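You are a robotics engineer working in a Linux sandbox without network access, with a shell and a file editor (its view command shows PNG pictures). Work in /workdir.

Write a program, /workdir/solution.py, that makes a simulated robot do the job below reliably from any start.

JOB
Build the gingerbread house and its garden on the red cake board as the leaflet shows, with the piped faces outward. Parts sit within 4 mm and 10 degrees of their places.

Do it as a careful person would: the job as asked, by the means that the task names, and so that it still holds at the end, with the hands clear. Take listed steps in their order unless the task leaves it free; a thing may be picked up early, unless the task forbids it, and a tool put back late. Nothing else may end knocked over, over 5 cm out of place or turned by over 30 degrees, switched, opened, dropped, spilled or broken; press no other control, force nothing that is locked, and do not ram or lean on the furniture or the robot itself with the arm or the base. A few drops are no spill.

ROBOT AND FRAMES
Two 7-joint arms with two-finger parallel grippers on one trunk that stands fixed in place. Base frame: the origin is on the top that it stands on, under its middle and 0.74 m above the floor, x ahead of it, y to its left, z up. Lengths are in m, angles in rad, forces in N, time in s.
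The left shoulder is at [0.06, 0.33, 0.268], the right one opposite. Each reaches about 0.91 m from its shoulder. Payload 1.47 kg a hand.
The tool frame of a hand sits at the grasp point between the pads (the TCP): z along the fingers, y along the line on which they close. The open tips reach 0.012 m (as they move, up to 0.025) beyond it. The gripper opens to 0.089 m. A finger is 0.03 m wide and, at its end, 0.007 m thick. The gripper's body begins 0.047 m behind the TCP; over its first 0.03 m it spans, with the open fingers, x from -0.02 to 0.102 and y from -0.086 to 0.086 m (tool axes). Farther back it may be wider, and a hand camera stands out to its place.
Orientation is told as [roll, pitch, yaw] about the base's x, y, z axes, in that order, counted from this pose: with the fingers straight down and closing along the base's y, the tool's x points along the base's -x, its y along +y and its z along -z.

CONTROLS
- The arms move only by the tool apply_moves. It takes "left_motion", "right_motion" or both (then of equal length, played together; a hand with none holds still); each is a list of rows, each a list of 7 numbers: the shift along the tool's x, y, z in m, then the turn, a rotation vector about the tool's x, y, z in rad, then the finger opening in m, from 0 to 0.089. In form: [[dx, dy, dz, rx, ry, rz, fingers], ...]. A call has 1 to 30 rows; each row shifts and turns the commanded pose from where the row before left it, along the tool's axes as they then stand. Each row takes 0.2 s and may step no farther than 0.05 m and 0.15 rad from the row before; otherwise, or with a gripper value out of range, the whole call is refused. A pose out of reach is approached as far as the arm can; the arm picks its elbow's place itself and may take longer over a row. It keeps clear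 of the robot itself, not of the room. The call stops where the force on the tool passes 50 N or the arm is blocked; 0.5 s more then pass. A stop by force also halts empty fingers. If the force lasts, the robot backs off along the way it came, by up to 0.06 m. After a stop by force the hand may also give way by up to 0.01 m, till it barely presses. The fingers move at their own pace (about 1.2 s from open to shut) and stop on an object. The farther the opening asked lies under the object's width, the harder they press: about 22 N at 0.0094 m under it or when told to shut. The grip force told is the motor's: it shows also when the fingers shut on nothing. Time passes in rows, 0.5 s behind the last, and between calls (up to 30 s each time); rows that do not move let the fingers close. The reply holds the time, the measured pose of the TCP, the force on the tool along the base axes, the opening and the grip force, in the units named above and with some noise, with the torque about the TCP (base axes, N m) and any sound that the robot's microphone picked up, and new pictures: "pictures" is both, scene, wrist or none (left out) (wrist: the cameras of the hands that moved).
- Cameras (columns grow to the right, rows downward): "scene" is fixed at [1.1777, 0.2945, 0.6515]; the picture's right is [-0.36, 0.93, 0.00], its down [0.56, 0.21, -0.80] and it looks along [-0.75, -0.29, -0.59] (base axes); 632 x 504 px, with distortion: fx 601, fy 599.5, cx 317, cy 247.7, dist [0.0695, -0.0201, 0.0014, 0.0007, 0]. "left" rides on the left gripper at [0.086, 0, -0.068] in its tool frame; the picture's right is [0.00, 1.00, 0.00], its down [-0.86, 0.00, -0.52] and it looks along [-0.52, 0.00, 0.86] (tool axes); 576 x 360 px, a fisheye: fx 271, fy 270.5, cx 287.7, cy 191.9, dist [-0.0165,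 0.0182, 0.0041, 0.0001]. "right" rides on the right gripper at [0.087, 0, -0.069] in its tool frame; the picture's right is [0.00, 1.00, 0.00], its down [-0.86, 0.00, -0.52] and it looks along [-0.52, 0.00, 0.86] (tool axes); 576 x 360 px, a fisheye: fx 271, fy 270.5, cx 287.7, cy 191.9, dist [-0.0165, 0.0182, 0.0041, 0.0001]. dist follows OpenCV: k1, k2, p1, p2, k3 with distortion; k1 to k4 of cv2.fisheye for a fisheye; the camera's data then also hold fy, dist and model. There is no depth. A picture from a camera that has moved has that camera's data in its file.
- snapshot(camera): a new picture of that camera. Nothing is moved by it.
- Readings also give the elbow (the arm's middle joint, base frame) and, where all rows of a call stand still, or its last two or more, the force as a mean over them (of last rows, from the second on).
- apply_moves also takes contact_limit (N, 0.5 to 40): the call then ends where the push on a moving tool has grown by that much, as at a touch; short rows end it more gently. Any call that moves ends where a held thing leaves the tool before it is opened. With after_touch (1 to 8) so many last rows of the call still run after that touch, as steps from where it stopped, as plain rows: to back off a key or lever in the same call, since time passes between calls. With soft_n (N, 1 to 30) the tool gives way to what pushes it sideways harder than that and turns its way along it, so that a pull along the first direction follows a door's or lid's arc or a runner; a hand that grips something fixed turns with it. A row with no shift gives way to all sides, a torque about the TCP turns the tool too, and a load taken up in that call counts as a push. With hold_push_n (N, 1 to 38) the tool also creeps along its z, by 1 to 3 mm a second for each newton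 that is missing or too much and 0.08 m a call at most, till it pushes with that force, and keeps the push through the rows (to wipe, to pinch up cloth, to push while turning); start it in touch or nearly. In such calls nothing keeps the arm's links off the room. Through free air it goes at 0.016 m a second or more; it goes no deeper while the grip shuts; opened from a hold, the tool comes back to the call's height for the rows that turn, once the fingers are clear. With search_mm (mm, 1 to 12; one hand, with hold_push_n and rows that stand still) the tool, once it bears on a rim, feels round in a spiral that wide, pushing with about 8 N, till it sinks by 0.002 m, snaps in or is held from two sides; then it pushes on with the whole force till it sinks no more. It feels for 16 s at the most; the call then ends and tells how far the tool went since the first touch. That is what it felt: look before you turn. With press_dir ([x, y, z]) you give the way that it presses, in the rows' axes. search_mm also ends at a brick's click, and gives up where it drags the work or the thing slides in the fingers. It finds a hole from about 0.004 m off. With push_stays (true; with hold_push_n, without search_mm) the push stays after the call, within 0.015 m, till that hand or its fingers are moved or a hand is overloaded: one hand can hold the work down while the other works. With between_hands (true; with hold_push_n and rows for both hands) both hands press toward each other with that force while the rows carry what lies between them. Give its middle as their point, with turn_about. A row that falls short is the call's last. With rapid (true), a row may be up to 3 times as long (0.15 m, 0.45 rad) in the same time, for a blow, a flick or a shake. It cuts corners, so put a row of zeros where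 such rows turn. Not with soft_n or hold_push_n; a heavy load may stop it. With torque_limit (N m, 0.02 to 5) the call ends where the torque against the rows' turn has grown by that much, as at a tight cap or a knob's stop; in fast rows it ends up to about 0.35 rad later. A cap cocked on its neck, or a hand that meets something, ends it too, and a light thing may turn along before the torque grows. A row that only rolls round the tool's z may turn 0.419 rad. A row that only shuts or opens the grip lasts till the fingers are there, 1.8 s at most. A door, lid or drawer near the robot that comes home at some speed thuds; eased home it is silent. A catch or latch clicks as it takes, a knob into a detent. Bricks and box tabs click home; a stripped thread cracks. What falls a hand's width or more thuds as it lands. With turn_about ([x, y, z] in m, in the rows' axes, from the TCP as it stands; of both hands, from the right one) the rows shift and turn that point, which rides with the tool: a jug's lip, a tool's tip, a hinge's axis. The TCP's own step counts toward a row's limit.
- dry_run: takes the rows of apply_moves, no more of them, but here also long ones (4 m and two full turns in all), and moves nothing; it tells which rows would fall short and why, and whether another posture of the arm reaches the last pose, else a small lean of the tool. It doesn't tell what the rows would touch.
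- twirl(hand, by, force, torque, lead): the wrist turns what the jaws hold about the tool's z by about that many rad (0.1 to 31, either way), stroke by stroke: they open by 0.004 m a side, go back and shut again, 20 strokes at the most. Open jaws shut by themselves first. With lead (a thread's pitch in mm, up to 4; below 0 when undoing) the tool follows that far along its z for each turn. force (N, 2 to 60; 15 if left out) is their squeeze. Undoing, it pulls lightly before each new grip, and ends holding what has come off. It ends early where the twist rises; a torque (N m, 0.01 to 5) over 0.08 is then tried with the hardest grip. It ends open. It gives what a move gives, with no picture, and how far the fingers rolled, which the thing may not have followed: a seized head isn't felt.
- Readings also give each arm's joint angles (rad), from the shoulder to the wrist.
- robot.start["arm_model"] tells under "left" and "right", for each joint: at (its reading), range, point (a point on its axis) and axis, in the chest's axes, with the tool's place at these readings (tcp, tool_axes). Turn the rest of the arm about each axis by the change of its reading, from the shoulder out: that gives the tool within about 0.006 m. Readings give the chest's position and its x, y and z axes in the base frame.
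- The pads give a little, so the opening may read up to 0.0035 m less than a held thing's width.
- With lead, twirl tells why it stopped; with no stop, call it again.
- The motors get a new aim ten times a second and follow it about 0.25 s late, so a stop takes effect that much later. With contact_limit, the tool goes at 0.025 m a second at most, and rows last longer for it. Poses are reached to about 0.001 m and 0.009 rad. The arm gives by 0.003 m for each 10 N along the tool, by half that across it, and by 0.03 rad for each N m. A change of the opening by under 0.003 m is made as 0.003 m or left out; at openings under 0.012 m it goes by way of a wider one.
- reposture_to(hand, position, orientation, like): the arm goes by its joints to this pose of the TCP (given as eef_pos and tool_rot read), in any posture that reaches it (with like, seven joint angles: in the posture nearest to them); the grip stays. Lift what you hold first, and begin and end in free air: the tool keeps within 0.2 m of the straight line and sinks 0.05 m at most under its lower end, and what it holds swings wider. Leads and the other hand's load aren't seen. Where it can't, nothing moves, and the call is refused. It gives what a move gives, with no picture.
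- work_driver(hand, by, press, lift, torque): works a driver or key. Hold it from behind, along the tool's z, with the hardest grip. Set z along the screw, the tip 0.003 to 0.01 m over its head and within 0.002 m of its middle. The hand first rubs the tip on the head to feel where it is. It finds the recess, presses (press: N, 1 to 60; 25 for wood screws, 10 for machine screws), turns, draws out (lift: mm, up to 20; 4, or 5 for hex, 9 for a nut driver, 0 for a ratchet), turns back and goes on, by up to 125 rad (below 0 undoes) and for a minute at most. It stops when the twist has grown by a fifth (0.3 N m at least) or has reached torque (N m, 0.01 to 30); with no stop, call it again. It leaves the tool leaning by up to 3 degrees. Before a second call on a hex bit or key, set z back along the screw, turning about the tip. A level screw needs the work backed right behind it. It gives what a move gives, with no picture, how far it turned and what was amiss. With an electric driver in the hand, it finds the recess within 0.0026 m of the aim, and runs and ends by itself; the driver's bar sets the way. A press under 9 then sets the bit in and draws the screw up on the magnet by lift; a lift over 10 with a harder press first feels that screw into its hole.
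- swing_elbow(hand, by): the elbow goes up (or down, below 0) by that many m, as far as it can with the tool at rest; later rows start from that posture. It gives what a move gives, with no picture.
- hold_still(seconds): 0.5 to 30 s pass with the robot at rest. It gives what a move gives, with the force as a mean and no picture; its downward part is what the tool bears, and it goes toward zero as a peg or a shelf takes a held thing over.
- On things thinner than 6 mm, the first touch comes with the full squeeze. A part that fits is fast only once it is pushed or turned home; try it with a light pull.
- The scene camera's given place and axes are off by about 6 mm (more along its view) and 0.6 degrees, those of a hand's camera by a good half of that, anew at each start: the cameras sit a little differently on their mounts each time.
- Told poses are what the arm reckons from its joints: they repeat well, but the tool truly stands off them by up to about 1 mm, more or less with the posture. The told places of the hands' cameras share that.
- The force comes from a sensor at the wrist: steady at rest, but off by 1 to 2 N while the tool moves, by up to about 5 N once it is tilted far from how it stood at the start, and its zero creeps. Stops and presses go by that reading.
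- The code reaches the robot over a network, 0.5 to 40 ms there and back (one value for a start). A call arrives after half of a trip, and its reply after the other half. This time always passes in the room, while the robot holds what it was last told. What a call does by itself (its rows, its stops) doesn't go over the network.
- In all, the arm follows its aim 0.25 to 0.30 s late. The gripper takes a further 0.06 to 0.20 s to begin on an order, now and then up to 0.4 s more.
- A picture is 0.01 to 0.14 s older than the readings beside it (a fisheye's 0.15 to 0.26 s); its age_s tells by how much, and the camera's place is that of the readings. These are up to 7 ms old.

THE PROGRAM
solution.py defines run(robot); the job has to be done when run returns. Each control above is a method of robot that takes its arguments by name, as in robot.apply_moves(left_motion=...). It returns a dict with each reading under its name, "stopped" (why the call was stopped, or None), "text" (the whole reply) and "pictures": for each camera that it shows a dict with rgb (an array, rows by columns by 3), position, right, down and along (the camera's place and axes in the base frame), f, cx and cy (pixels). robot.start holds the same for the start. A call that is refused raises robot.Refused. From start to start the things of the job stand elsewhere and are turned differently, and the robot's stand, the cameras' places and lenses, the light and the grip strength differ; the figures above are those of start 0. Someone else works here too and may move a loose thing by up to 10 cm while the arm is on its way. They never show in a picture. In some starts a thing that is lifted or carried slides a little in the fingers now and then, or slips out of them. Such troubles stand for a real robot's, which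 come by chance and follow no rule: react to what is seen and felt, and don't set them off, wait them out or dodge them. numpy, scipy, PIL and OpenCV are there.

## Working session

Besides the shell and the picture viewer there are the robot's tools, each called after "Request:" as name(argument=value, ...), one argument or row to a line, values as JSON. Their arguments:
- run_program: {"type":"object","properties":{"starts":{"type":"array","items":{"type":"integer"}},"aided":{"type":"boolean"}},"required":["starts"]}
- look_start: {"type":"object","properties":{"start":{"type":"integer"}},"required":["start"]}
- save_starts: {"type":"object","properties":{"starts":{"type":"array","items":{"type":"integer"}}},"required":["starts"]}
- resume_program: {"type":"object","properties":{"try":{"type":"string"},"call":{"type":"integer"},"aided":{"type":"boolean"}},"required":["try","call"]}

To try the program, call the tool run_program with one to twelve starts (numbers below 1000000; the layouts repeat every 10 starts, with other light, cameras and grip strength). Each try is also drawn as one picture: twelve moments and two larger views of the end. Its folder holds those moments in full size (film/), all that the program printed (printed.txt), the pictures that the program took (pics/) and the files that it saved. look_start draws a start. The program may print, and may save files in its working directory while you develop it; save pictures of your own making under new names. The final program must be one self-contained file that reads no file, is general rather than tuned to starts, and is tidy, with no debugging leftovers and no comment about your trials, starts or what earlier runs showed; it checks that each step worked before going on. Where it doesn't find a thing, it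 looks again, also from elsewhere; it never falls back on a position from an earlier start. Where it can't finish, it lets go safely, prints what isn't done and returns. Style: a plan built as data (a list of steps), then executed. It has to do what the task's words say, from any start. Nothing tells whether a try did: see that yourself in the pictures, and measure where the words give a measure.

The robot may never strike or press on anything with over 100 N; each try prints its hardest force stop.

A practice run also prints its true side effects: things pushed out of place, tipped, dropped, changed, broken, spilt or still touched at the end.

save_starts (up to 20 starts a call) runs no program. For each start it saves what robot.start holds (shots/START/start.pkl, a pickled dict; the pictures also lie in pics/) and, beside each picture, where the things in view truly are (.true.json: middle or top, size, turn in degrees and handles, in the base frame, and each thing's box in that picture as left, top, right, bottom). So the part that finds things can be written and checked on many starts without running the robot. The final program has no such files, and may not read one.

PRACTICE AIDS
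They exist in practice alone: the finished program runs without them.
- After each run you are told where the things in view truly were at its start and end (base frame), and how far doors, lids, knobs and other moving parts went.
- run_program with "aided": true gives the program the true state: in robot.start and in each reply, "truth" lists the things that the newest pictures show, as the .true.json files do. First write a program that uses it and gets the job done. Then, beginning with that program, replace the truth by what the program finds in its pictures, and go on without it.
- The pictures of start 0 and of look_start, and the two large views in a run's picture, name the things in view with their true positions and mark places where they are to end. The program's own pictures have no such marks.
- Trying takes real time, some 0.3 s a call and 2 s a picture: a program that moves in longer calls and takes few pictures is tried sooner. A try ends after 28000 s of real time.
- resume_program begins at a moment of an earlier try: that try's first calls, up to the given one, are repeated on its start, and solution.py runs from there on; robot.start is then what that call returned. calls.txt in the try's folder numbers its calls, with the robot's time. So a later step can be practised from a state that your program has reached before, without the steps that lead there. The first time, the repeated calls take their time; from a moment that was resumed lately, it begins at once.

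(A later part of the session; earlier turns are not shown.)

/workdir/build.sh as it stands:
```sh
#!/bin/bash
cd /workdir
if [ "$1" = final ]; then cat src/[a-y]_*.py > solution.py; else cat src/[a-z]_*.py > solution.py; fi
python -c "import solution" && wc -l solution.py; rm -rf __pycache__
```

View /workdir/v/a.png

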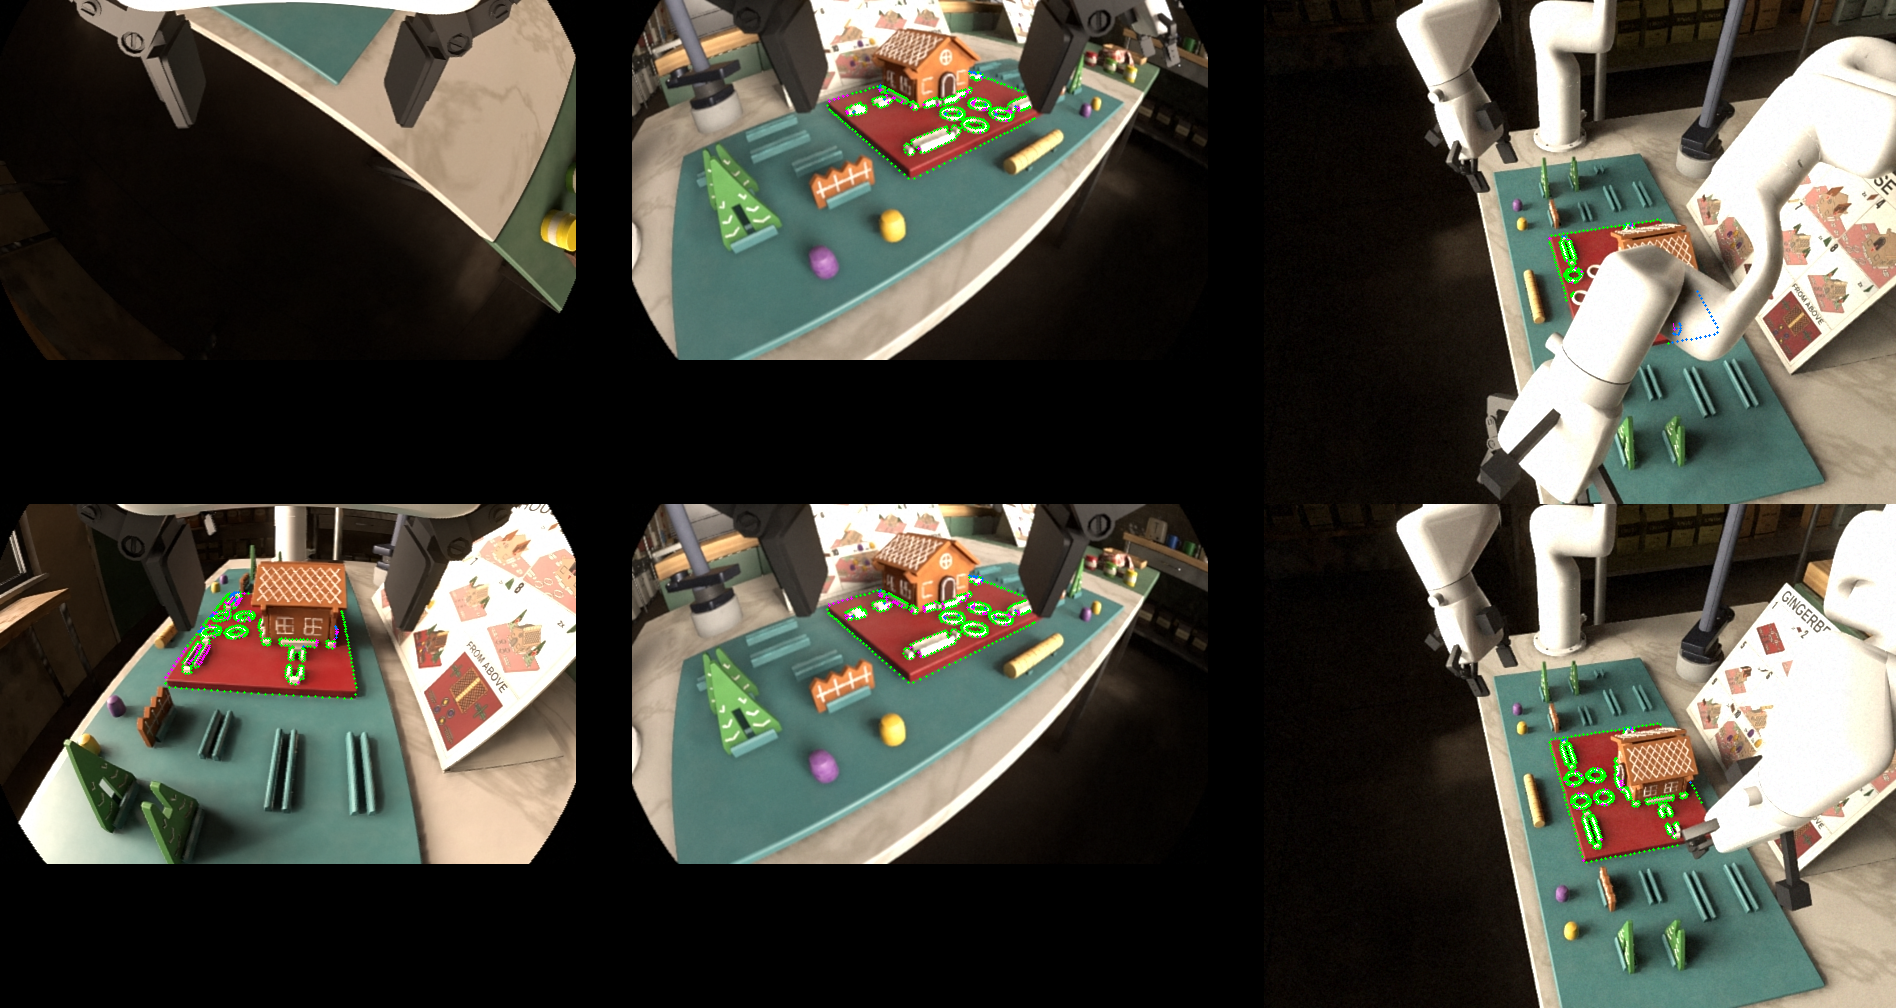

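```bash
cd /workdir; for f in $(grep -l "leant" runs/*/log.txt); do awk -v r=$(basename $(dirname $f)) '/STEP/{s=$0; sub(/.*STEP/,"",s)} /leant/{l=$0; sub(/ F .*\{/," {",l); print r, s, l}' $f | sed 's/  */ /g; s/apply //; s/hardest press of base, trunk or arm so far/hardest/' | cut -c1-230 | head -5; done
```

```text
010_start7 front gable [ 29 80.7] r 18 [-235.2 105.6 141.8] q [ 0.6 -0.7 0.7 2.8 0.5 1. 0.1] {'the right upper arm leant on something, up to 21 N': ''}
010_start7 front gable [ 31 84.5] r 10 c3 [-235.4 104.4 101.1] q [ 0.6 -0.6 0.7 2.8 0.5 0.8 0.1] {'the right upper arm leant on something, up to 9 N': ''}
010_start7 front gable [ 34 89.7] r 17 [-238.3 105. 141.8] q [ 0.7 -0.6 0.6 2.8 0.4 1. 0.2] {'the right upper arm leant on something, up to 56 N': '', 'hardest': '55 N', 'stops so far': 1}
011_start0 [ 70 140.9] l 25 [198.8 -90.3 118.6] q [-0.3 0.8 0.8 1.5 -0.6 1.2 -1.8] {'the left upper arm leant on something, up to 6 N': ''}
011_start0 [ 71 143.1] l 8 c3 [199.4 -90.5 82.3] q [-0.3 0.8 0.8 1.5 -0.6 1.1 -1.7] {'the left upper arm leant on something, up to 4 N': ''}
011_start0 [ 73 146.6] l 9 c3 [199.2 -89.8 46.9] q [-0.3 0.9 0.7 1.5 -0.7 1. -1.7] {'the left upper arm leant on something, up to 7 N': ''}
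011_start0 [ 74 148.6] l 3 [199.6 -90.2 47.3] q [-0.3 0.9 0.7 1.5 -0.7 1. -1.7] {'the left upper arm leant on something, up to 6 N': ''}
011_start0 [ 75 150.0] l 3 [199.6 -90. 46.4] q [-0.3 0.9 0.7 1.5 -0.7 1. -1.7] {'the left upper arm leant on something, up to 6 N': ''}
011_start5 [ 53 114.1] l 25 [200.4 -89.9 118.4] q [-0.3 0.8 0.8 1.5 -0.6 1.1 -1.8] {'the left upper arm leant on something, up to 5 N': ''}
011_start5 [ 54 116.2] l 8 c3 [199.4 -90.3 82.1] q [-0.2 0.8 0.8 1.5 -0.6 1.1 -1.7] {'the left upper arm leant on something, up to 4 N': ''}
011_start5 [ 56 119.6] l 9 c3 [200.8 -89.2 46.2] q [-0.2 0.9 0.7 1.5 -0.7 1. -1.7] {'the left upper arm leant on something, up to 6 N': ''}
011_start5 [ 57 121.1] l 3 [200.5 -89.5 46.4] q [-0.2 0.9 0.7 1.5 -0.7 1. -1.7] {'the left upper arm leant on something, up to 9 N': ''}
014_start2 door [114 241.8] l 27 [-341.6 24.4 68.5] q [ 0.4 1. 1.2 1.7 -0.9 1.2 1.2] {'the left upper arm leant on something, up to 49 N': '', 'hardest': '48 N', 'stops so far': 1}
020_start37 [351 407.9] l 25 [295.7 -88.8 133.6] q [-0. 0.7 0.4 1.4 -0.3 1.1 -2. ] {'the left upper arm leant on something, up to 4 N': ''}
020_start37 [354 412.7] l 1 [296.2 -88.3 102.5] q [ 0. 0.7 0.4 1.4 -0.3 1. -1.9] {'the left upper arm leant on something, up to 4 N': ''}
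021_start35 back right drop [406 877.7] l 7 c3 [ 190. -154.4 42.1] q [ 0.2 0.9 0.2 1.2 -0.2 1. -0.3] {'the left upper arm leant on something, up to 6 N': ''}
021_start35 back right drop [407 879.0] l 1 [ 189.9 -154.3 43. ] q [ 0.2 0.9 0.2 1.2 -0.2 1. -0.3] {'the left upper arm leant on something, up to 5 N': ''}
021_start35 back right drop [408 879.9] l 1 [ 189.9 -154.3 42.9] q [ 0.2 0.9 0.2 1.2 -0.2 1. -0.3] {'the left upper arm leant on something, up to 5 N': ''}
021_start35 back right drop [409 881.2] l 3 [ 190.3 -154.1 57.1] q [ 0.2 0.9 0.2 1.2 -0.2 1.1 -0.3] {'the left upper arm leant on something, up to 5 N': ''}
022_start34 back right drop [408 736.8] l 7 c3 [ 188.8 -154.1 43.8] q [ 0.2 1. 0.2 1.1 -0.2 1.1 -0.4] {'the left upper arm leant on something, up to 13 N': ''}
022_start34 back right drop [409 737.9] l 1 [ 188.9 -154.1 43. ] q [ 0.2 1. 0.2 1.1 -0.2 1.1 -0.4] {'the left upper arm leant on something, up to 13 N': ''}
022_start34 back right drop [410 738.6] l 1 [ 188.9 -154.1 43. ] q [ 0.2 1. 0.2 1.1 -0.2 1.1 -0.4] {'the left upper arm leant on something, up to 13 N': ''}
022_start34 back right drop [411 739.8] l 3 [ 189.1 -154. 56.2] q [ 0.2 1. 0.2 1.1 -0.2 1.1 -0.4] {'the left upper arm leant on something, up to 13 N': ''}
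022_start40 back right drop [415 718.2] l 7 c3 [ 189.3 -154.7 43.2] q [ 0.1 1. 0.3 1.2 -0.3 1.1 -0.3] {'the left upper arm leant on something, up to 9 N': ''}
022_start40 back right drop [416 719.4] l 1 [ 189.7 -154.6 43.2] q [ 0.1 1. 0.3 1.2 -0.3 1.1 -0.3] {'the left upper arm leant on something, up to 9 N': ''}
022_start40 back right drop [417 720.1] l 1 [ 189.7 -154.6 43.2] q [ 0.1 1. 0.3 1.2 -0.3 1.1 -0.3] {'the left upper arm leant on something, up to 9 N': ''}
022_start40 back right drop [418 721.3] l 3 [ 189.7 -154.6 56.5] q [ 0.1 0.9 0.3 1.2 -0.3 1.1 -0.3] {'the left upper arm leant on something, up to 9 N': ''}
022_start44 back right drop [428 737.7] l 15 [ 189.5 -154.4 70.1] q [ 0.1 0.9 0.3 1.1 -0.3 1.1 -0.3] {'the left upper arm leant on something, up to 5 N': ''}
022_start44 back right drop [431 741.8] l 7 c3 [ 190.6 -154. 43.5] q [ 0.1 1. 0.3 1.1 -0.3 1.1 -0.3] {'the left upper arm leant on something, up to 21 N': ''}
022_start44 back right drop [432 743.5] l 1 [ 189.8 -153.8 42.8] q [ 0.1 1. 0.3 1.1 -0.3 1.1 -0.3] {'the left upper arm leant on something, up to 20 N': ''}
022_start44 back right drop [433 744.3] l 1 [ 190.3 -154.1 43.2] q [ 0.1 1. 0.3 1.1 -0.3 1.1 -0.3] {'the left upper arm leant on something, up to 17 N': ''}
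022_start44 back right drop [434 745.4] l 3 [ 190.9 -154.6 56.4] q [ 0.1 1. 0.3 1.1 -0.3 1.1 -0.3] {'the left upper arm leant on something, up to 17 N': ''}
023_start45 back right drop [396 747.3] l 7 c3 [ 189.6 -154.5 42.5] q [ 0.2 0.9 0.2 1.2 -0.2 1. -0.3] {'the left upper arm leant on something, up to 8 N': ''}
023_start45 back right drop [397 749.2] l 1 [ 189.7 -154.8 42.2] q [ 0.2 0.9 0.2 1.2 -0.2 1. -0.3] {'the left upper arm leant on something, up to 11 N': ''}
023_start45 back right drop [398 750.0] l 1 [ 189.9 -154.9 42.2] q [ 0.2 0.9 0.2 1.2 -0.2 1. -0.3] {'the left upper arm leant on something, up to 11 N': ''}
023_start45 back right drop [399 751.2] l 3 [ 190.5 -155.2 55.9] q [ 0.2 0.9 0.2 1.2 -0.2 1.1 -0.3] {'the left upper arm leant on something, up to 11 N': ''}
024_start50 back right drop [408 713.4] l 7 c3 [ 190.9 -154. 43.1] q [ 0.1 1. 0.3 1.2 -0.3 1.1 -0.3] {'the left upper arm leant on something, up to 11 N': ''}
024_start50 back right drop [409 714.5] l 1 [ 190.8 -154.1 42.8] q [ 0.1 1. 0.3 1.2 -0.3 1.1 -0.3] {'the left upper arm leant on something, up to 11 N': ''}
024_start50 back right drop [410 715.2] l 1 [ 190.6 -154.1 42.8] q [ 0.1 1. 0.3 1.2 -0.3 1.1 -0.3] {'the left upper arm leant on something, up to 10 N': ''}
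024_start50 back right drop [411 716.3] l 3 [ 190.6 -153.5 56.2] q [ 0.1 0.9 0.3 1.2 -0.3 1.1 -0.3] {'the left upper arm leant on something, up to 10 N': ''}
024_start54 back right drop [401 744.2] l 7 c3 [ 191. -154.5 42.1] q [ 0.3 1. 0.1 1.1 -0.1 1.1 -0.4] {'the left upper arm leant on something, up to 9 N': ''}
024_start54 back right drop [402 745.4] l 1 [ 190.7 -154.5 42.1] q [ 0.3 1. 0.1 1.1 -0.1 1.1 -0.4] {'the left upper arm leant on something, up to 9 N': ''}
024_start54 back right drop [403 746.2] l 1 [ 190.8 -154.5 42.1] q [ 0.3 1. 0.1 1.1 -0.1 1.1 -0.4] {'the left upper arm leant on something, up to 9 N': ''}
024_start54 back right drop [404 747.4] l 3 [ 190.7 -154.3 55.6] q [ 0.3 0.9 0.1 1.1 -0.1 1.1 -0.4] {'the left upper arm leant on something, up to 9 N': ''}
025_start60 back right drop [398 730.7] l 7 c3 [ 189.6 -153.6 43.4] q [ 0.1 1. 0.3 1.2 -0.3 1.1 -0.3] {'the left upper arm leant on something, up to 13 N': ''}
025_start60 back right drop [399 732.5] l 1 [ 189.6 -153.6 43.2] q [ 0.1 1. 0.3 1.2 -0.3 1.1 -0.3] {'the left upper arm leant on something, up to 13 N': ''}
025_start60 back right drop [400 733.2] l 1 [ 189.6 -153.6 43.2] q [ 0.1 1. 0.3 1.2 -0.3 1.1 -0.3] {'the left upper arm leant on something, up to 12 N': ''}
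025_start60 back right drop [401 734.4] l 3 [ 189.1 -153.2 56.9] q [ 0.1 0.9 0.3 1.2 -0.3 1.1 -0.3] {'the left upper arm leant on something, up to 12 N': ''}
025_start61 wafer roll on the ridge [190 394.7] l 13 [ 384. -233.9 137.7] q [ 0.3 1. -0. 1. 0.1 0.5 0.1] {'the left upper arm leant on something, up to 53 N': '', 'hardest': '52 N', 'stops so far': 1}
025_start61 wafer roll on the ridge [192 399.0] l 11 [249.7 51.4 170.2] q [ 0.1 0.4 -0.1 1.7 0.3 1.3 0.8] {'the left upper arm leant on something, up to 40 N': '', 'hardest': '52 N', 'stops so far': 1}
```

```bash
cd /workdir && ./build.sh && wc -l src/*.py solution.py && cat src/a_geometry.py src/b_kit.py
```

```text
1465 solution.py
   164 src/a_geometry.py
   113 src/b_kit.py
   320 src/c_vision.py
   267 src/d_arms.py
   105 src/e_plan.py
   409 src/f_builder.py
    87 src/z_debug.py
  1465 solution.py
  2930 total
"""Builds the gingerbread house and its garden on the cake board, in the leaflet's order.

Every thing is modelled as convex pieces. The same models are fitted to the pictures to find
where things are, and checked against the hands to choose grasps and paths.
"""
from contextlib import suppress
from dataclasses import dataclass
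from functools import lru_cache
from itertools import product

import cv2
import numpy as np
from scipy.ndimage import map_coordinates
from scipy.spatial import ConvexHull
from scipy.spatial.distance import cdist
from scipy.spatial.transform import Rotation

MM = 0.001
DEG = np.pi / 180
inv = np.linalg.inv
norm = np.linalg.norm


# ---------------------------------------------------------------- poses and solids

def pose(rotation=np.eye(3), position=(0, 0, 0)):
    matrix = np.eye(4)
    matrix[:3, :3] = rotation
    matrix[:3, 3] = position
    return matrix


def shift(x=0.0, y=0.0, z=0.0):
    """A translation, given in millimetres."""
    return pose(position=np.array([x, y, z]) * MM)


def turn(axis, degrees):
    return twist(np.r_[0, 0, 0, np.eye(3)["xyz".index(axis)] * degrees * DEG])


def twist(vector):
    """The pose with this translation and rotation vector."""
    return pose(cv2.Rodrigues(np.array(vector[3:6], float))[0], vector[:3])


def rotvec(matrix):
    return Rotation.from_matrix(matrix[:3, :3]).as_rotvec()


def moved(matrix, points):
    return np.asarray(points) @ matrix[:3, :3].T + matrix[:3, 3]


def unit(vectors):
    return vectors / (norm(vectors, axis=-1, keepdims=True) + 1e-12)


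def about(point, matrix):
    """The same motion, carried out about the given point."""
    return pose(position=point) @ matrix @ pose(position=-np.asarray(point))


def box(xs, ys, zs):
    return np.array(list(product(xs, ys, zs)), float)


def along_segment(a, b, spacing):
    count = max(1, int(round(norm(b - a) / spacing)))
    return a + np.outer((np.arange(count) + 0.5) / count, b - a)


class Shape:
    """A solid of convex pieces (corner lists in mm), with lines of piping on it."""

    def __init__(self, colour, pieces, piping=(), spacing=3.0):
        self.colour = colour
        self.pieces = pieces = [np.array(piece, float) * MM for piece in pieces]
        self.corners = np.vstack(pieces)
        self.low, self.high = self.corners.min(0), self.corners.max(0)
        self.centre = (self.low + self.high) / 2
        self.radius = norm(self.corners - self.centre, axis=1).max()
        self.middles = np.array([(p.min(0) + p.max(0)) / 2 for p in pieces])
        self.radii = np.array([norm(p - m, axis=1).max() for p, m in zip(pieces, self.middles)])
        faces, edges = [], []
        for piece in pieces:
            hull = ConvexHull(piece)
            faces.append(np.unique(hull.equations.round(7), axis=0))
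            for face, neighbours in enumerate(hull.neighbors):
                for corner, other in enumerate(neighbours):
                    normals = hull.equations[[face, other], :3]
                    if other > face and normals[0] @ normals[1] < 0.9999:
                        a, b = piece[np.delete(hull.simplices[face], corner)]
                        edges += [(p, unit(b - a), *normals) for p in along_segment(a, b, spacing * MM)]
        most = max(map(len, faces))
        self.planes = np.array([np.resize(planes, (most, 4)) for planes in faces])
        self.edges = np.array(edges)  # point, tangent and the two faces' normals
        self.points = np.vstack([self.corners, self.edges[:, 0]])
        strokes = [(a, b) for line in piping for a, b in zip(line[:-1] * MM, line[1:] * MM)]
        self.piping = np.array([(p, unit(b - a)) for a, b in strokes
                                for p in along_segment(a, b, 4 * MM)]).reshape(-1, 2, 3)

    def cast(self, origin, rays):
        """How far each unit ray goes until it meets the solid."""
        depth = np.full(len(rays), np.inf)
        offsets = self.middles - origin
        ray, piece = np.nonzero((offsets ** 2).sum(1) - (rays @ offsets.T) ** 2 < self.radii ** 2)
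        slope = np.einsum("pkj,pj->pk", self.planes[piece, :, :3], rays[ray]) + 1e-15
        reach = -(self.planes @ np.r_[origin, 1])[piece] / slope
        enter = np.where(slope < 0, reach, -np.inf).max(1)
        hit = (enter > 0) & (enter < np.where(slope > 0, reach, np.inf).min(1))
        np.minimum.at(depth, ray[hit], enter[hit])
        return depth

    def distance(self, points, limit):
        """Each point's distance from the solid (negative inside), up to the limit."""
        result = np.full(len(points), limit)
        near = np.nonzero(((points > self.low - limit) & (points < self.high + limit)).all(1))[0]
        point, piece = np.nonzero(norm(points[near, None] - self.middles, axis=2) < self.radii + limit)
        planes = self.planes[piece]
        height = np.einsum("pkj,pj->pk", planes[..., :3], points[near[point]]) + planes[..., 3]
        np.minimum.at(result, near[point], height.max(1))
        return result


@dataclass(eq=False)
class Body:
    """A shape at a pose in the base frame."""
    shape: Shape
    pose: np.ndarray

    @property
    def centre(self):
        return moved(self.pose, self.shape.centre)

    @property
    def points(self):
        return moved(self.pose, self.shape.points)


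def gap(body, others, limit=0.01):
    """The least distance between a body and the others, up to the limit."""
    least = limit
    for other in others:
        if norm(body.centre - other.centre) < body.shape.radius + other.shape.radius + limit:
            relative = inv(other.pose) @ body.pose
            least = min(least, other.shape.distance(moved(relative, body.shape.points), limit).min(),
                        body.shape.distance(moved(inv(relative), other.shape.points), limit).min())
    return least


def cast(bodies, origin, rays):
    """The index of the body that each ray meets first (-1 for none), and how far off."""
    depth, index = np.full(len(rays), np.inf), np.full(len(rays), -1)
    for number, body in enumerate(bodies):
        offset = body.centre - origin
        near = np.nonzero(offset @ offset - (rays @ offset) ** 2 < body.shape.radius ** 2)[0]
        if len(near):
            reach = body.shape.cast(moved(inv(body.pose), origin), rays[near] @ body.pose[:3, :3])
            closer = reach < depth[near]
            depth[near[closer]], index[near[closer]] = reach[closer], number
    return index, depth


# ---------------------------------------------------------------- the kit (millimetres)
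# Board frame: origin on the table under the board's middle, x along it, y toward its back.
# Part frame: origin in the middle of the foot, x along a biscuit, its piped face toward -y.

TRAY_TOP, BOARD_TOP, HALF_THICK, ROOF_PITCH = 10, 22, 3.5, 35
MIDDLE = 42.4  # y of the house's middle; its front gable stands at y = 0


def mirrored(points):
    return [(-x, z) for x, z in points]


def pair(points):
    return [points, mirrored(points)]


def symmetric(half):
    return half + mirrored(half)[::-1]


def arc(z, radius, start, stop):
    return [(radius * np.cos(a), z + radius * np.sin(a)) for a in np.arange(start, stop + 1, 30) * DEG]


def window(left, right, low, high):
    return [(left, low), (right, low), (right, high), (left, high), (left, low)]


def biscuit(colour, outlines, lines, piped_faces=(-1,)):
    pieces = [[(x, y, z) for x, z in outline for y in (-HALF_THICK, HALF_THICK)] for outline in outlines]
    piping = [np.array([(x, face * (HALF_THICK + 0.4), z) for x, z in line])
              for line in lines for face in piped_faces]
    return Shape(colour, pieces, piping)


def lathed(profile):
    return [(r * np.cos(a), r * np.sin(a), z) for r, z in profile for a in np.arange(0, 360, 20) * DEG]


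def bead(x, y, length, heading=0, floor=BOARD_TOP):
    section = symmetric([(3, 0), (3, 5.5), (1.2, 8)])
    corners = [(end, across, z) for across, z in section for end in (-length / 2, length / 2)]
    return moved(turn("z", heading), corners) + (x, y, floor)


def slot(x, y, length, heading=0, floor=BOARD_TOP):
    dx, dy, _ = moved(turn("z", heading), (0, 6.9, 0))
    return [bead(x + side * dx, y + side * dy, length, heading, floor) for side in (-1, 1)]


def ring(x, y):
    section = [(13.7 + 3 * np.cos(a), 0, 2.4 + 3 * np.sin(a)) for a in np.arange(-45, 226, 45) * DEG]
    return [np.vstack([moved(turn("z", a + step), section) for step in (0, 22.5)]) + (x, y, BOARD_TOP)
            for a in np.arange(0, 360, 22.5)]


def icing_guides():
    pieces = [bead(0, 6.9, 80), bead(0, -15, 24), *slot(0, 2 * MIDDLE, 64)]
    for side in (-1, 1):
        pieces += [bead(side * 31.2, -6.9, 17.6), *slot(side * 46.5, MIDDLE, 48, 90), *slot(side * 90, -85, 48),
                   *slot(side * 82, MIDDLE, 16), *slot(side * 118, MIDDLE, 16),
                   *ring(side * 27, -48.2), *ring(side * 27, -88.2)]
        stops = [(53.4, 0), (53.4, 2 * MIDDLE), (18.4, -10), (68.6, MIDDLE), (131.4, MIDDLE),
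                 (56.6, -85), (123.4, -85)]
        pieces += [bead(side * x, y, 10, 90) for x, y in stops]
    return Shape("white", pieces, spacing=5)


def tree(outlines):
    chevrons = [[(7, 20), (14.5, 15), (22, 17)], [(7, 34), (12, 29), (17, 31)], [(7, 48.5), (9.7, 44), (12, 46)]]
    return biscuit("green", outlines, [line for chevron in chevrons for line in pair(chevron)], (-1, 1))


GABLE = biscuit("ginger",
                [symmetric([(50, 0), (50, 60), (0, 95)]),
                 *pair([(50, 43), (60.2, 44.6), (57.3, 54.9), (50, 60)]),
                 *pair([(60.2, 44.6), (68.4, 57), (61.9, 61.4), (57.3, 54.9)])],
                [arc(66, 10, 0, 360), *pair(window(25, 41, 20, 40))])
SIDE = biscuit("ginger", [window(-38, 38, 0, 52)],
               pair(window(8, 28, 16, 38)) + pair([(18, 18), (18, 36)]) + pair([(10, 27), (26, 27)]))
ROOF = biscuit("ginger", [window(-57.5, 57.5, 0, 66)],
               [[(-50 + 6.25 * k, z + sign * 9 * (k % 2 == 0)) for k in range(17)]
                for z in (15, 33, 51) for sign in (-1, 1)])
DOOR = biscuit("chocolate", [[(-15, 0), (15, 0)] + arc(31, 15, 0, 180)],
               [[(11, 8)] + arc(31, 11, 0, 180) + [(-11, 8)]])
POSTS = (-21.9, -7.3, 7.3, 21.9)
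FENCE = biscuit("ginger", [window(-30, 30, 0, 26.5)] + [[(x - 7.3, 26.5), (x + 7.3, 26.5), (x, 33.5)] for x in POSTS],
                [[(-27, 19), (27, 19)]] + [[(x, 11), (x, 28)] for x in POSTS], (-1, 1))
FORKED_TREE = tree([window(-4, 4, 0, 40), *pair([(4, 0), (28, 0), (28, 8), (8.8, 66), (5.5, 66), (4, 63)])])
POINTED_TREE = tree([symmetric([(4, 40.5), (4, 76.8), (1.5, 84)]),
                     *pair([(5.5, 0), (28, 0), (28, 8), (4, 76.8), (4, 3)])])
WAFER = Shape("wafer", [[(z, x, y + 9) for x, y, z in lathed([(9, -55), (9, 55)])]], spacing=5)
YELLOW_DROP, PURPLE_DROP = (Shape(colour, [lathed([(10, 0), (9.7, 14), (6, 21.5)])])
                            for colour in ("yellow", "purple"))
BOARD = Shape("red", [box((-140, 140), (-110, 110), (TRAY_TOP, BOARD_TOP))], spacing=8)
GUIDES = icing_guides()
TRAY = Shape("teal", [box((-386, 386), (-186, 149), (0, TRAY_TOP))], spacing=25)
TABLE = Shape("grey", [box((-480, 520), (-290, 300), (-30, 0))], spacing=100)
LEAFLET = Shape("grey", [[(x, y, z) for x in (-280, 300) for y, z in ((165, 0), (400, 0), (400, 290), (300, 290))]],
                spacing=30)

# How the kit is packed on its tray: shape, x, y and the length of its rack.
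PACKING = [(DOOR, -340, 40, 22), (WAFER, 0, -165, 0),
           (PURPLE_DROP, -250, -155, 0), (YELLOW_DROP, -190, -155, 0),
           (PURPLE_DROP, 190, -155, 0), (YELLOW_DROP, 250, -155, 0)]
PACKING += [(shape, side * x, y, rack) for side in (-1, 1) for shape, x, y, rack in (
    (GABLE, 235, 105, 80), (ROOF, 235, 40, 80), (SIDE, 205, -25, 54),
    (FORKED_TREE, 305, -25, 42), (POINTED_TREE, 295, -90, 42), (FENCE, 200, -90, 42))]
RACKS = Shape("teal", [piece for _, x, y, rack in PACKING if rack for piece in slot(x, y, rack, floor=TRAY_TOP)],
              spacing=10)
GROUND = (TABLE, TRAY, RACKS, BOARD, GUIDES)
```

```bash
cd /workdir && cat src/c_vision.py
```

```text
# ---------------------------------------------------------------- seeing

# Hue in degrees and how far a thing's hue may lie from it.
HUES = {"red": (-4, 14), "ginger": (22, 12), "wafer": (42, 14), "yellow": (45, 12),
        "green": (115, 40), "teal": (187, 35)}
EDGE_LOSS = 0.35  # pixels by which the blur eats into an outline
COARSEST = 2.2 * MM  # piping is lost where a pixel covers more of a face than this


def ramp(value, zero, one):
    return np.clip((value - zero) / (one - zero), 0, 1)


def likeness(rgb, colour):
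    """How much each pixel looks like the colour, from 0 to 1."""
    red, green, blue = np.moveaxis(rgb, -1, 0)
    a, b, value = red - (green + blue) / 2, (green - blue) * 0.866, np.maximum(np.maximum(red, green), blue)
    saturation = np.hypot(a, b) / (value + 15)
    if colour == "white":
        return ramp(saturation, 0.5, 0.12) * ramp(value, 35, 65)
    if colour == "chocolate":
        return ramp(value, 110, 70) * ramp(a / (value + 15), 0, 0.15)
    if colour == "purple":
        return ramp((blue - green) / (value + 15), 0.06, 0.2)
    hue, spread = HUES[colour]
    off = np.abs((np.arctan2(b, a) / DEG - hue + 180) % 360 - 180)
    return ramp(off, 1.4 * spread, 0.5 * spread) * ramp(saturation, 0.18, 0.38)


class Camera:
    """What is learnt about a camera: how it sits on its mount."""

    def __init__(self):
        self.mount = np.eye(4)


class View:
    """One picture. The hands are those of the moment it was taken, for they hide things."""

    def __init__(self, picture, camera, hands=()):
        self.lens, self.camera, self.hands = picture, camera, list(hands)
        u, _, vt = np.linalg.svd(np.array([picture["right"], picture["down"], picture["along"]]).T)
        self.told = pose(u @ vt, picture["position"])
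        self.raw = np.asarray(picture["rgb"], np.float32)
        self.size = np.array(self.raw.shape[1::-1])
        self.focal = np.array([picture["f"], picture.get("fy", picture["f"])])
        self.middle = np.array([picture["cx"], picture["cy"]])
        self.fisheye = picture.get("model") == "fisheye"

    @property
    def pose(self):
        return self.told @ self.camera.mount

    def distort(self, ideal):
        k = self.lens.get("dist", np.zeros(5))
        r2 = (ideal ** 2).sum(-1, keepdims=True)
        if self.fisheye:
            return ideal * (1 + r2 * (k[0] + r2 * (k[1] + r2 * (k[2] + r2 * k[3]))))
        r2, skew = np.minimum(r2, 2), np.array([k[3], k[2]])
        return ideal * (1 + r2 * (k[0] + r2 * (k[1] + r2 * k[4])) + 2 * (ideal @ skew)[..., None]) + r2 * skew

    def project(self, points):
        local = moved(inv(self.pose), points)
        if self.fisheye:
            aside = norm(local[..., :2], axis=-1, keepdims=True) + 1e-12
            ideal = local[..., :2] / aside * np.arctan2(aside, local[..., 2:])
        else:
            ideal = local[..., :2] / np.maximum(local[..., 2:], 1e-3)
        return self.distort(ideal) * self.focal + self.middle

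    def rays(self, pixels):
        seen = (pixels - self.middle) / self.focal
        ideal = seen
        for _ in range(5):
            ideal = ideal + seen - self.distort(ideal)
        aside = norm(ideal, axis=-1, keepdims=True) + 1e-12
        ahead = aside / np.tan(aside) if self.fisheye else np.ones_like(aside)
        return unit(np.concatenate([ideal, ahead], -1)) @ self.pose[:3, :3].T

    def inside(self, pixels, margin=3):
        framed = ((pixels > margin) & (pixels < self.size - 1 - margin)).all(-1)
        return framed & (norm((pixels - self.middle) / self.focal, axis=-1) < 1.05)

    def cast(self, bodies, pixels):
        return cast(bodies + self.hands, self.pose[:3, 3], self.rays(pixels))

    def colours(self, pixels):
        spots = [pixels[..., 1], pixels[..., 0]]
        return np.stack([map_coordinates(self.raw[..., c], spots, order=1, mode="nearest") for c in range(3)], -1)

    def on_level(self, pixels, height):
        origin, rays = self.pose[:3, 3], self.rays(pixels)
        return origin + rays * (height - origin[2]) / np.minimum(rays[..., 2:], -1e-3)


class Marks:
    """The points of a body's outline and piping that a view should show."""

    def __init__(self, view, body, scene):
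        self.view, self.body = view, body
        shape, eye = body.shape, moved(inv(body.pose), view.pose[:3, 3])
        facing = np.einsum("nj,nfj->nf", unit(eye - shape.edges[:, 0]), shape.edges[:, 2:])
        outline = shape.edges[facing[:, 0] * facing[:, 1] < 0, :2]
        sight = eye - shape.piping[:, 0]
        squareness = unit(sight)[:, 1] * np.sign(shape.piping[:, 0, 1])
        piping = shape.piping[squareness > np.maximum(0.25, norm(sight, axis=1) / view.focal[0] / COARSEST)]
        self.lines = np.concatenate([outline, piping])
        self.piped = np.arange(len(self.lines)) >= len(outline)
        self.keep(view.inside(self.in_picture()[0]))
        pixels, normals = self.in_picture()
        bodies = [body] + [other for other in scene if other is not body]
        (ahead, depth_ahead), (behind, depth_behind) = (view.cast(bodies, pixels + s * normals) for s in (1, -1))
        self.lines[ahead == 0, 1] *= -1  # the normals now point out of the body
        beyond = np.where(ahead == 0, behind, ahead)
        unlike = np.array([{other.shape.colour, shape.colour} not in ({shape.colour}, {"ginger", "wafer"})
                           for other in bodies + view.hands] + [True])
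        distance = norm(self.lines[:, 0] - eye, axis=1)
        free = np.where(ahead == 0, depth_behind, depth_ahead) > distance * (1 - 4 / view.focal[0])
        edge = ((ahead == 0) != (behind == 0)) & unlike[beyond] & free
        self.keep(np.where(self.piped, (ahead == 0) & (behind == 0), edge))

    def keep(self, chosen):
        self.lines, self.piped = self.lines[chosen], self.piped[chosen]

    @property
    def points(self):
        return moved(self.body.pose, self.lines[:, 0])

    def in_picture(self):
        pixels = self.view.project(self.points)
        along = self.view.project(moved(self.body.pose, self.lines[:, 0] + 1e-4 * self.lines[:, 1])) - pixels
        return pixels, unit(along)[:, ::-1] * (1, -1)

    def search(self, reach):
        """Looks across each mark, so many pixels either way, for its edge or line of icing."""
        pixels, self.normals = self.in_picture()
        steps = np.arange(-2 * reach - 6, 2 * reach + 7) / 2
        spots = pixels[:, None] + steps[:, None] * self.normals[:, None]
        along = 0.6 * self.normals[:, None, ::-1] * (1, -1)
        rgb = (self.view.colours(spots + along) + self.view.colours(spots - along)) / 2

        def at(profile, offset):
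            return profile[:, 6 + offset:profile.shape[1] - 6 + offset]

        like, pale = likeness(rgb, self.body.shape.colour), rgb.min(-1)
        leaving = (np.max([at(like, k) for k in (-2, -4, -6)], axis=0) - (at(like, 3) + at(like, 6)) / 2).clip(0)
        change = norm(at(rgb, 1) - at(rgb, -1) + at(rgb, 2) - at(rgb, -2), axis=-1)
        ridge = (at(pale, 0) - np.maximum(at(pale, -5), at(pale, 5))) / (at(pale, 0) + 10)
        strength = np.where(self.piped[:, None], ramp(ridge, 0.02, 0.25), leaving)
        peak = np.where(self.piped[:, None], at(pale, -1) + at(pale, 0) + at(pale, 1), change)
        crest = (peak[:, 1:-1] >= peak[:, :-2]) & (peak[:, 1:-1] > peak[:, 2:])
        offsets = steps[7:-7]
        strength = strength[:, 1:-1] * crest
        best = np.argmax(strength * np.sqrt(peak[:, 1:-1]) * np.exp(-(offsets / reach) ** 2), axis=1)
        rows = np.arange(len(best))
        before, top, after = (peak[rows, best + k] for k in range(3))
        offset = offsets[best] + ((after - before) / (4 * np.abs(2 * top - before - after) + 1e-6)).clip(-0.3, 0.3)
        self.found = pixels + (offset + EDGE_LOSS * ~self.piped)[:, None] * self.normals
        self.strength = ramp(strength[rows, best], 0.15, 0.6)

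    def misses(self):
        """How far each mark lies from what was found, in pixels."""
        return ((self.view.project(self.points) - self.found) * self.normals).sum(1)

    def slopes(self):
        """How the misses grow as the marks move in the room."""
        pixels = self.view.project(self.points[:, None] + 1e-5 * np.eye(4, 3))
        return np.einsum("nkj,nj->nk", pixels[:, :3] - pixels[:, 3:], self.normals) / 1e-5


class Unknown:
    """A small rigid motion to be fitted: of bodies, of views, of both together, or of a camera on its mount.

    The spreads (mm along and degrees about the frame's axes) tell how large it may well be."""

    def __init__(self, frame, mm, degrees, bodies=(), views=(), camera=None):
        self.frame, self.bodies, self.views, self.camera = frame, bodies, views, camera
        self.spread = np.r_[np.ones(3) * mm * MM, np.ones(3) * degrees * DEG] + 1e-9
        self.total = np.zeros(6)

    def columns(self, marks, slopes):
        sign = (marks.body in self.bodies) - (marks.view in self.views or marks.view.camera is self.camera)
        if not sign:
            return np.zeros((len(slopes), 6))
        frame = marks.view.pose if self.camera else self.frame
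        local = slopes @ frame[:3, :3]
        return sign * np.hstack([local, np.cross(moved(inv(frame), marks.points), local)])

    def advance(self, step):
        self.total += step
        if self.camera:
            self.camera.mount = self.camera.mount @ twist(step)
            return
        motion = self.frame @ twist(step) @ inv(self.frame)
        self.frame = motion @ self.frame
        for body in self.bodies:
            body.pose = motion @ body.pose
        for view in self.views:
            view.told = motion @ view.told


def fit(views, bodies, scene, unknowns, reaches):
    """Adjusts the unknowns till the bodies' marks lie on the pictures' edges. Returns the marks."""
    prior = np.concatenate([unknown.spread for unknown in unknowns]) ** -2.0
    for reach in reaches:
        found = [Marks(view, body, scene) for view in views for body in bodies]
        found = [marks for marks in found if len(marks.lines)]
        for marks in found:
            marks.search(reach)
        for tolerance in (reach, reach / 2, reach / 3, reach / 4):
            normal = np.diag(prior)
            pull = prior * np.concatenate([unknown.total for unknown in unknowns])
            for marks in found:
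                misses, slopes = marks.misses(), marks.slopes()
                jacobian = np.hstack([unknown.columns(marks, slopes) for unknown in unknowns])
                weights = marks.strength / (1 + (misses / tolerance) ** 2)
                normal += jacobian.T @ (jacobian * weights[:, None])
                pull += jacobian.T @ (misses * weights)
            for unknown, step in zip(unknowns, -np.linalg.solve(normal, pull).reshape(-1, 6)):
                unknown.advance(step)
    return found


def agreement(found, body):
    """The share of a body's marks that the pictures bear out, and the number of its marks."""
    hits = [(marks.strength > 0.2) & (np.abs(marks.misses()) < 1.3) for marks in found if marks.body is body]
    return (np.concatenate(hits).mean(), sum(map(len, hits))) if hits else (0.0, 0)


def board_guess(views, headings):
    """The board's rough pose: its pattern is sought in a map, as from above, of what looks red and what teal."""
    cell, half = 4, 200

    def grid(xs, ys):
        return np.stack(np.broadcast_arrays(xs, ys[:, None], BOARD_TOP + 2), -1) * MM

    table = grid(np.arange(-100, 1100, cell), np.arange(-700, 700, cell))
    redness = np.zeros(table.shape[:2], np.float32)
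    for view in views:
        pixels = view.project(table)
        rgb = view.colours(pixels)
        redness += (likeness(rgb, "red") - likeness(rgb, "teal")) * view.inside(pixels)
    spots = grid(*[np.arange(-half, half + 1, cell)] * 2)
    outside = (np.abs(spots) - BOARD.high)[..., :2].max(-1)
    iced = GUIDES.distance(spots.reshape(-1, 3), 2 * MM).reshape(outside.shape) < MM
    pattern = (2 * (outside < 0) - (outside < 20 * MM) - 3 * iced).astype(np.float32)
    matches = []
    for heading in headings:
        turned = cv2.warpAffine(pattern, cv2.getRotationMatrix2D((half / cell,) * 2, -float(heading), 1), pattern.shape)
        _, score, _, (column, row) = cv2.minMaxLoc(cv2.matchTemplate(redness, turned, cv2.TM_CCORR))
        matches.append((score, shift(*table[row, column, :2] / MM + half) @ turn("z", heading)))
    return max(matches, key=lambda match: match[0])[1]


def silhouette(view, body):
    mask = np.zeros(view.size[::-1], np.uint8)
    for piece in body.shape.pieces:
        corners = view.project(moved(body.pose, piece)).clip(-999, 1999) * 8
        cv2.fillConvexPoly(mask, cv2.convexHull(corners.astype(np.int32)), 1, shift=3)
    return mask


def stray_patches(view, part, others):
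    """The patches of the part's colour around the tray that no other thing accounts for, largest first."""
    mask = likeness(cv2.GaussianBlur(view.raw, (0, 0), 1), part.shape.colour) > 0.5
    pixels = np.argwhere(mask)[:, ::-1]
    ground = np.array([body.shape in GROUND for body in others + view.hands] + [False])
    known = np.zeros(mask.shape, np.uint8)
    known[mask] = ~ground[view.cast(others, pixels)[0]]
    stray = (mask & (cv2.dilate(known, np.ones((5, 5))) == 0)).astype(np.uint8)
    stray = cv2.morphologyEx(cv2.morphologyEx(stray, cv2.MORPH_OPEN, np.ones((3, 3))), cv2.MORPH_CLOSE, np.ones((7, 7)))
    count, labels, stats, _ = cv2.connectedComponentsWithStats(stray)
    return [labels == k for k in 1 + np.argsort(-stats[1:, cv2.CC_STAT_AREA])[:3] if stats[k, cv2.CC_STAT_AREA] > 30]


def settle(body, others):
    """Moves a body up or down till it rests on the others."""
    high = moved(shift(z=300), body.shape.points[::3] @ body.pose[:3, :3].T + body.pose[:3, 3])
    origin = body.centre + (0, 0, 100)
    _, depth = cast(others, origin, unit(high - origin))
    fall = min((depth - norm(high - origin, axis=1)).min(), high[:, 2].min())
    body.pose = shift(z=300 - fall / MM) @ body.pose


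def resting_poses(view, patch, shape, tilts, others):
    """The few ways for a shape to rest that match the patch best."""
    middle, scored = np.argwhere(patch).mean(0)[::-1], []
    ground = [body for body in others if body.shape in (TABLE, TRAY, BOARD)]
    for tilt in tilts:
        body = Body(shape, turn("x", tilt))
        for _ in range(3):
            body.pose = pose(position=view.on_level(middle, body.centre[2]) - body.centre) @ body.pose
            settle(body, ground)
        for heading in range(0, 360, 15):
            guess = Body(shape, about(body.centre, turn("z", heading)) @ body.pose)
            moments = cv2.moments(silhouette(view, guess))
            drawn = np.array([moments["m10"], moments["m01"]]) / max(moments["m00"], 1)
            guess.pose[:3, 3] += view.on_level(middle, body.centre[2]) - view.on_level(drawn, body.centre[2])
            mask = silhouette(view, guess) > 0
            scored.append((np.count_nonzero(mask & patch) / np.count_nonzero(mask | patch), guess.pose))
    return [guess for overlap, guess in sorted(scored, key=lambda item: -item[0])[:6] if overlap > 0.3]


def locate(views, part, tilts, scene):
    """Looks for a part where it was last, else anywhere about the tray, and puts it where the pictures
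    bear it out best. Tells how well they do."""
    def trial(guess):
        part.pose = guess
        loose = Unknown(pose(position=part.centre), (5, 5, 1), (2, 2, 8), [part])
        share, count = agreement(fit(views, [part], scene, [loose], (10, 6, 3)), part)
        return (share - 0.4) * np.sqrt(count), share * (count > 15), part.pose

    results = [trial(part.pose)]
    if results[0][0] < 2:
        others = [body for body in scene if body is not part]
        results += [trial(guess) for view in views for patch in stray_patches(view, part, others)
                    for guess in resting_poses(view, patch, part.shape, tilts, others)]
    _, share, part.pose = max(results, key=lambda result: result[0])
    return share
```

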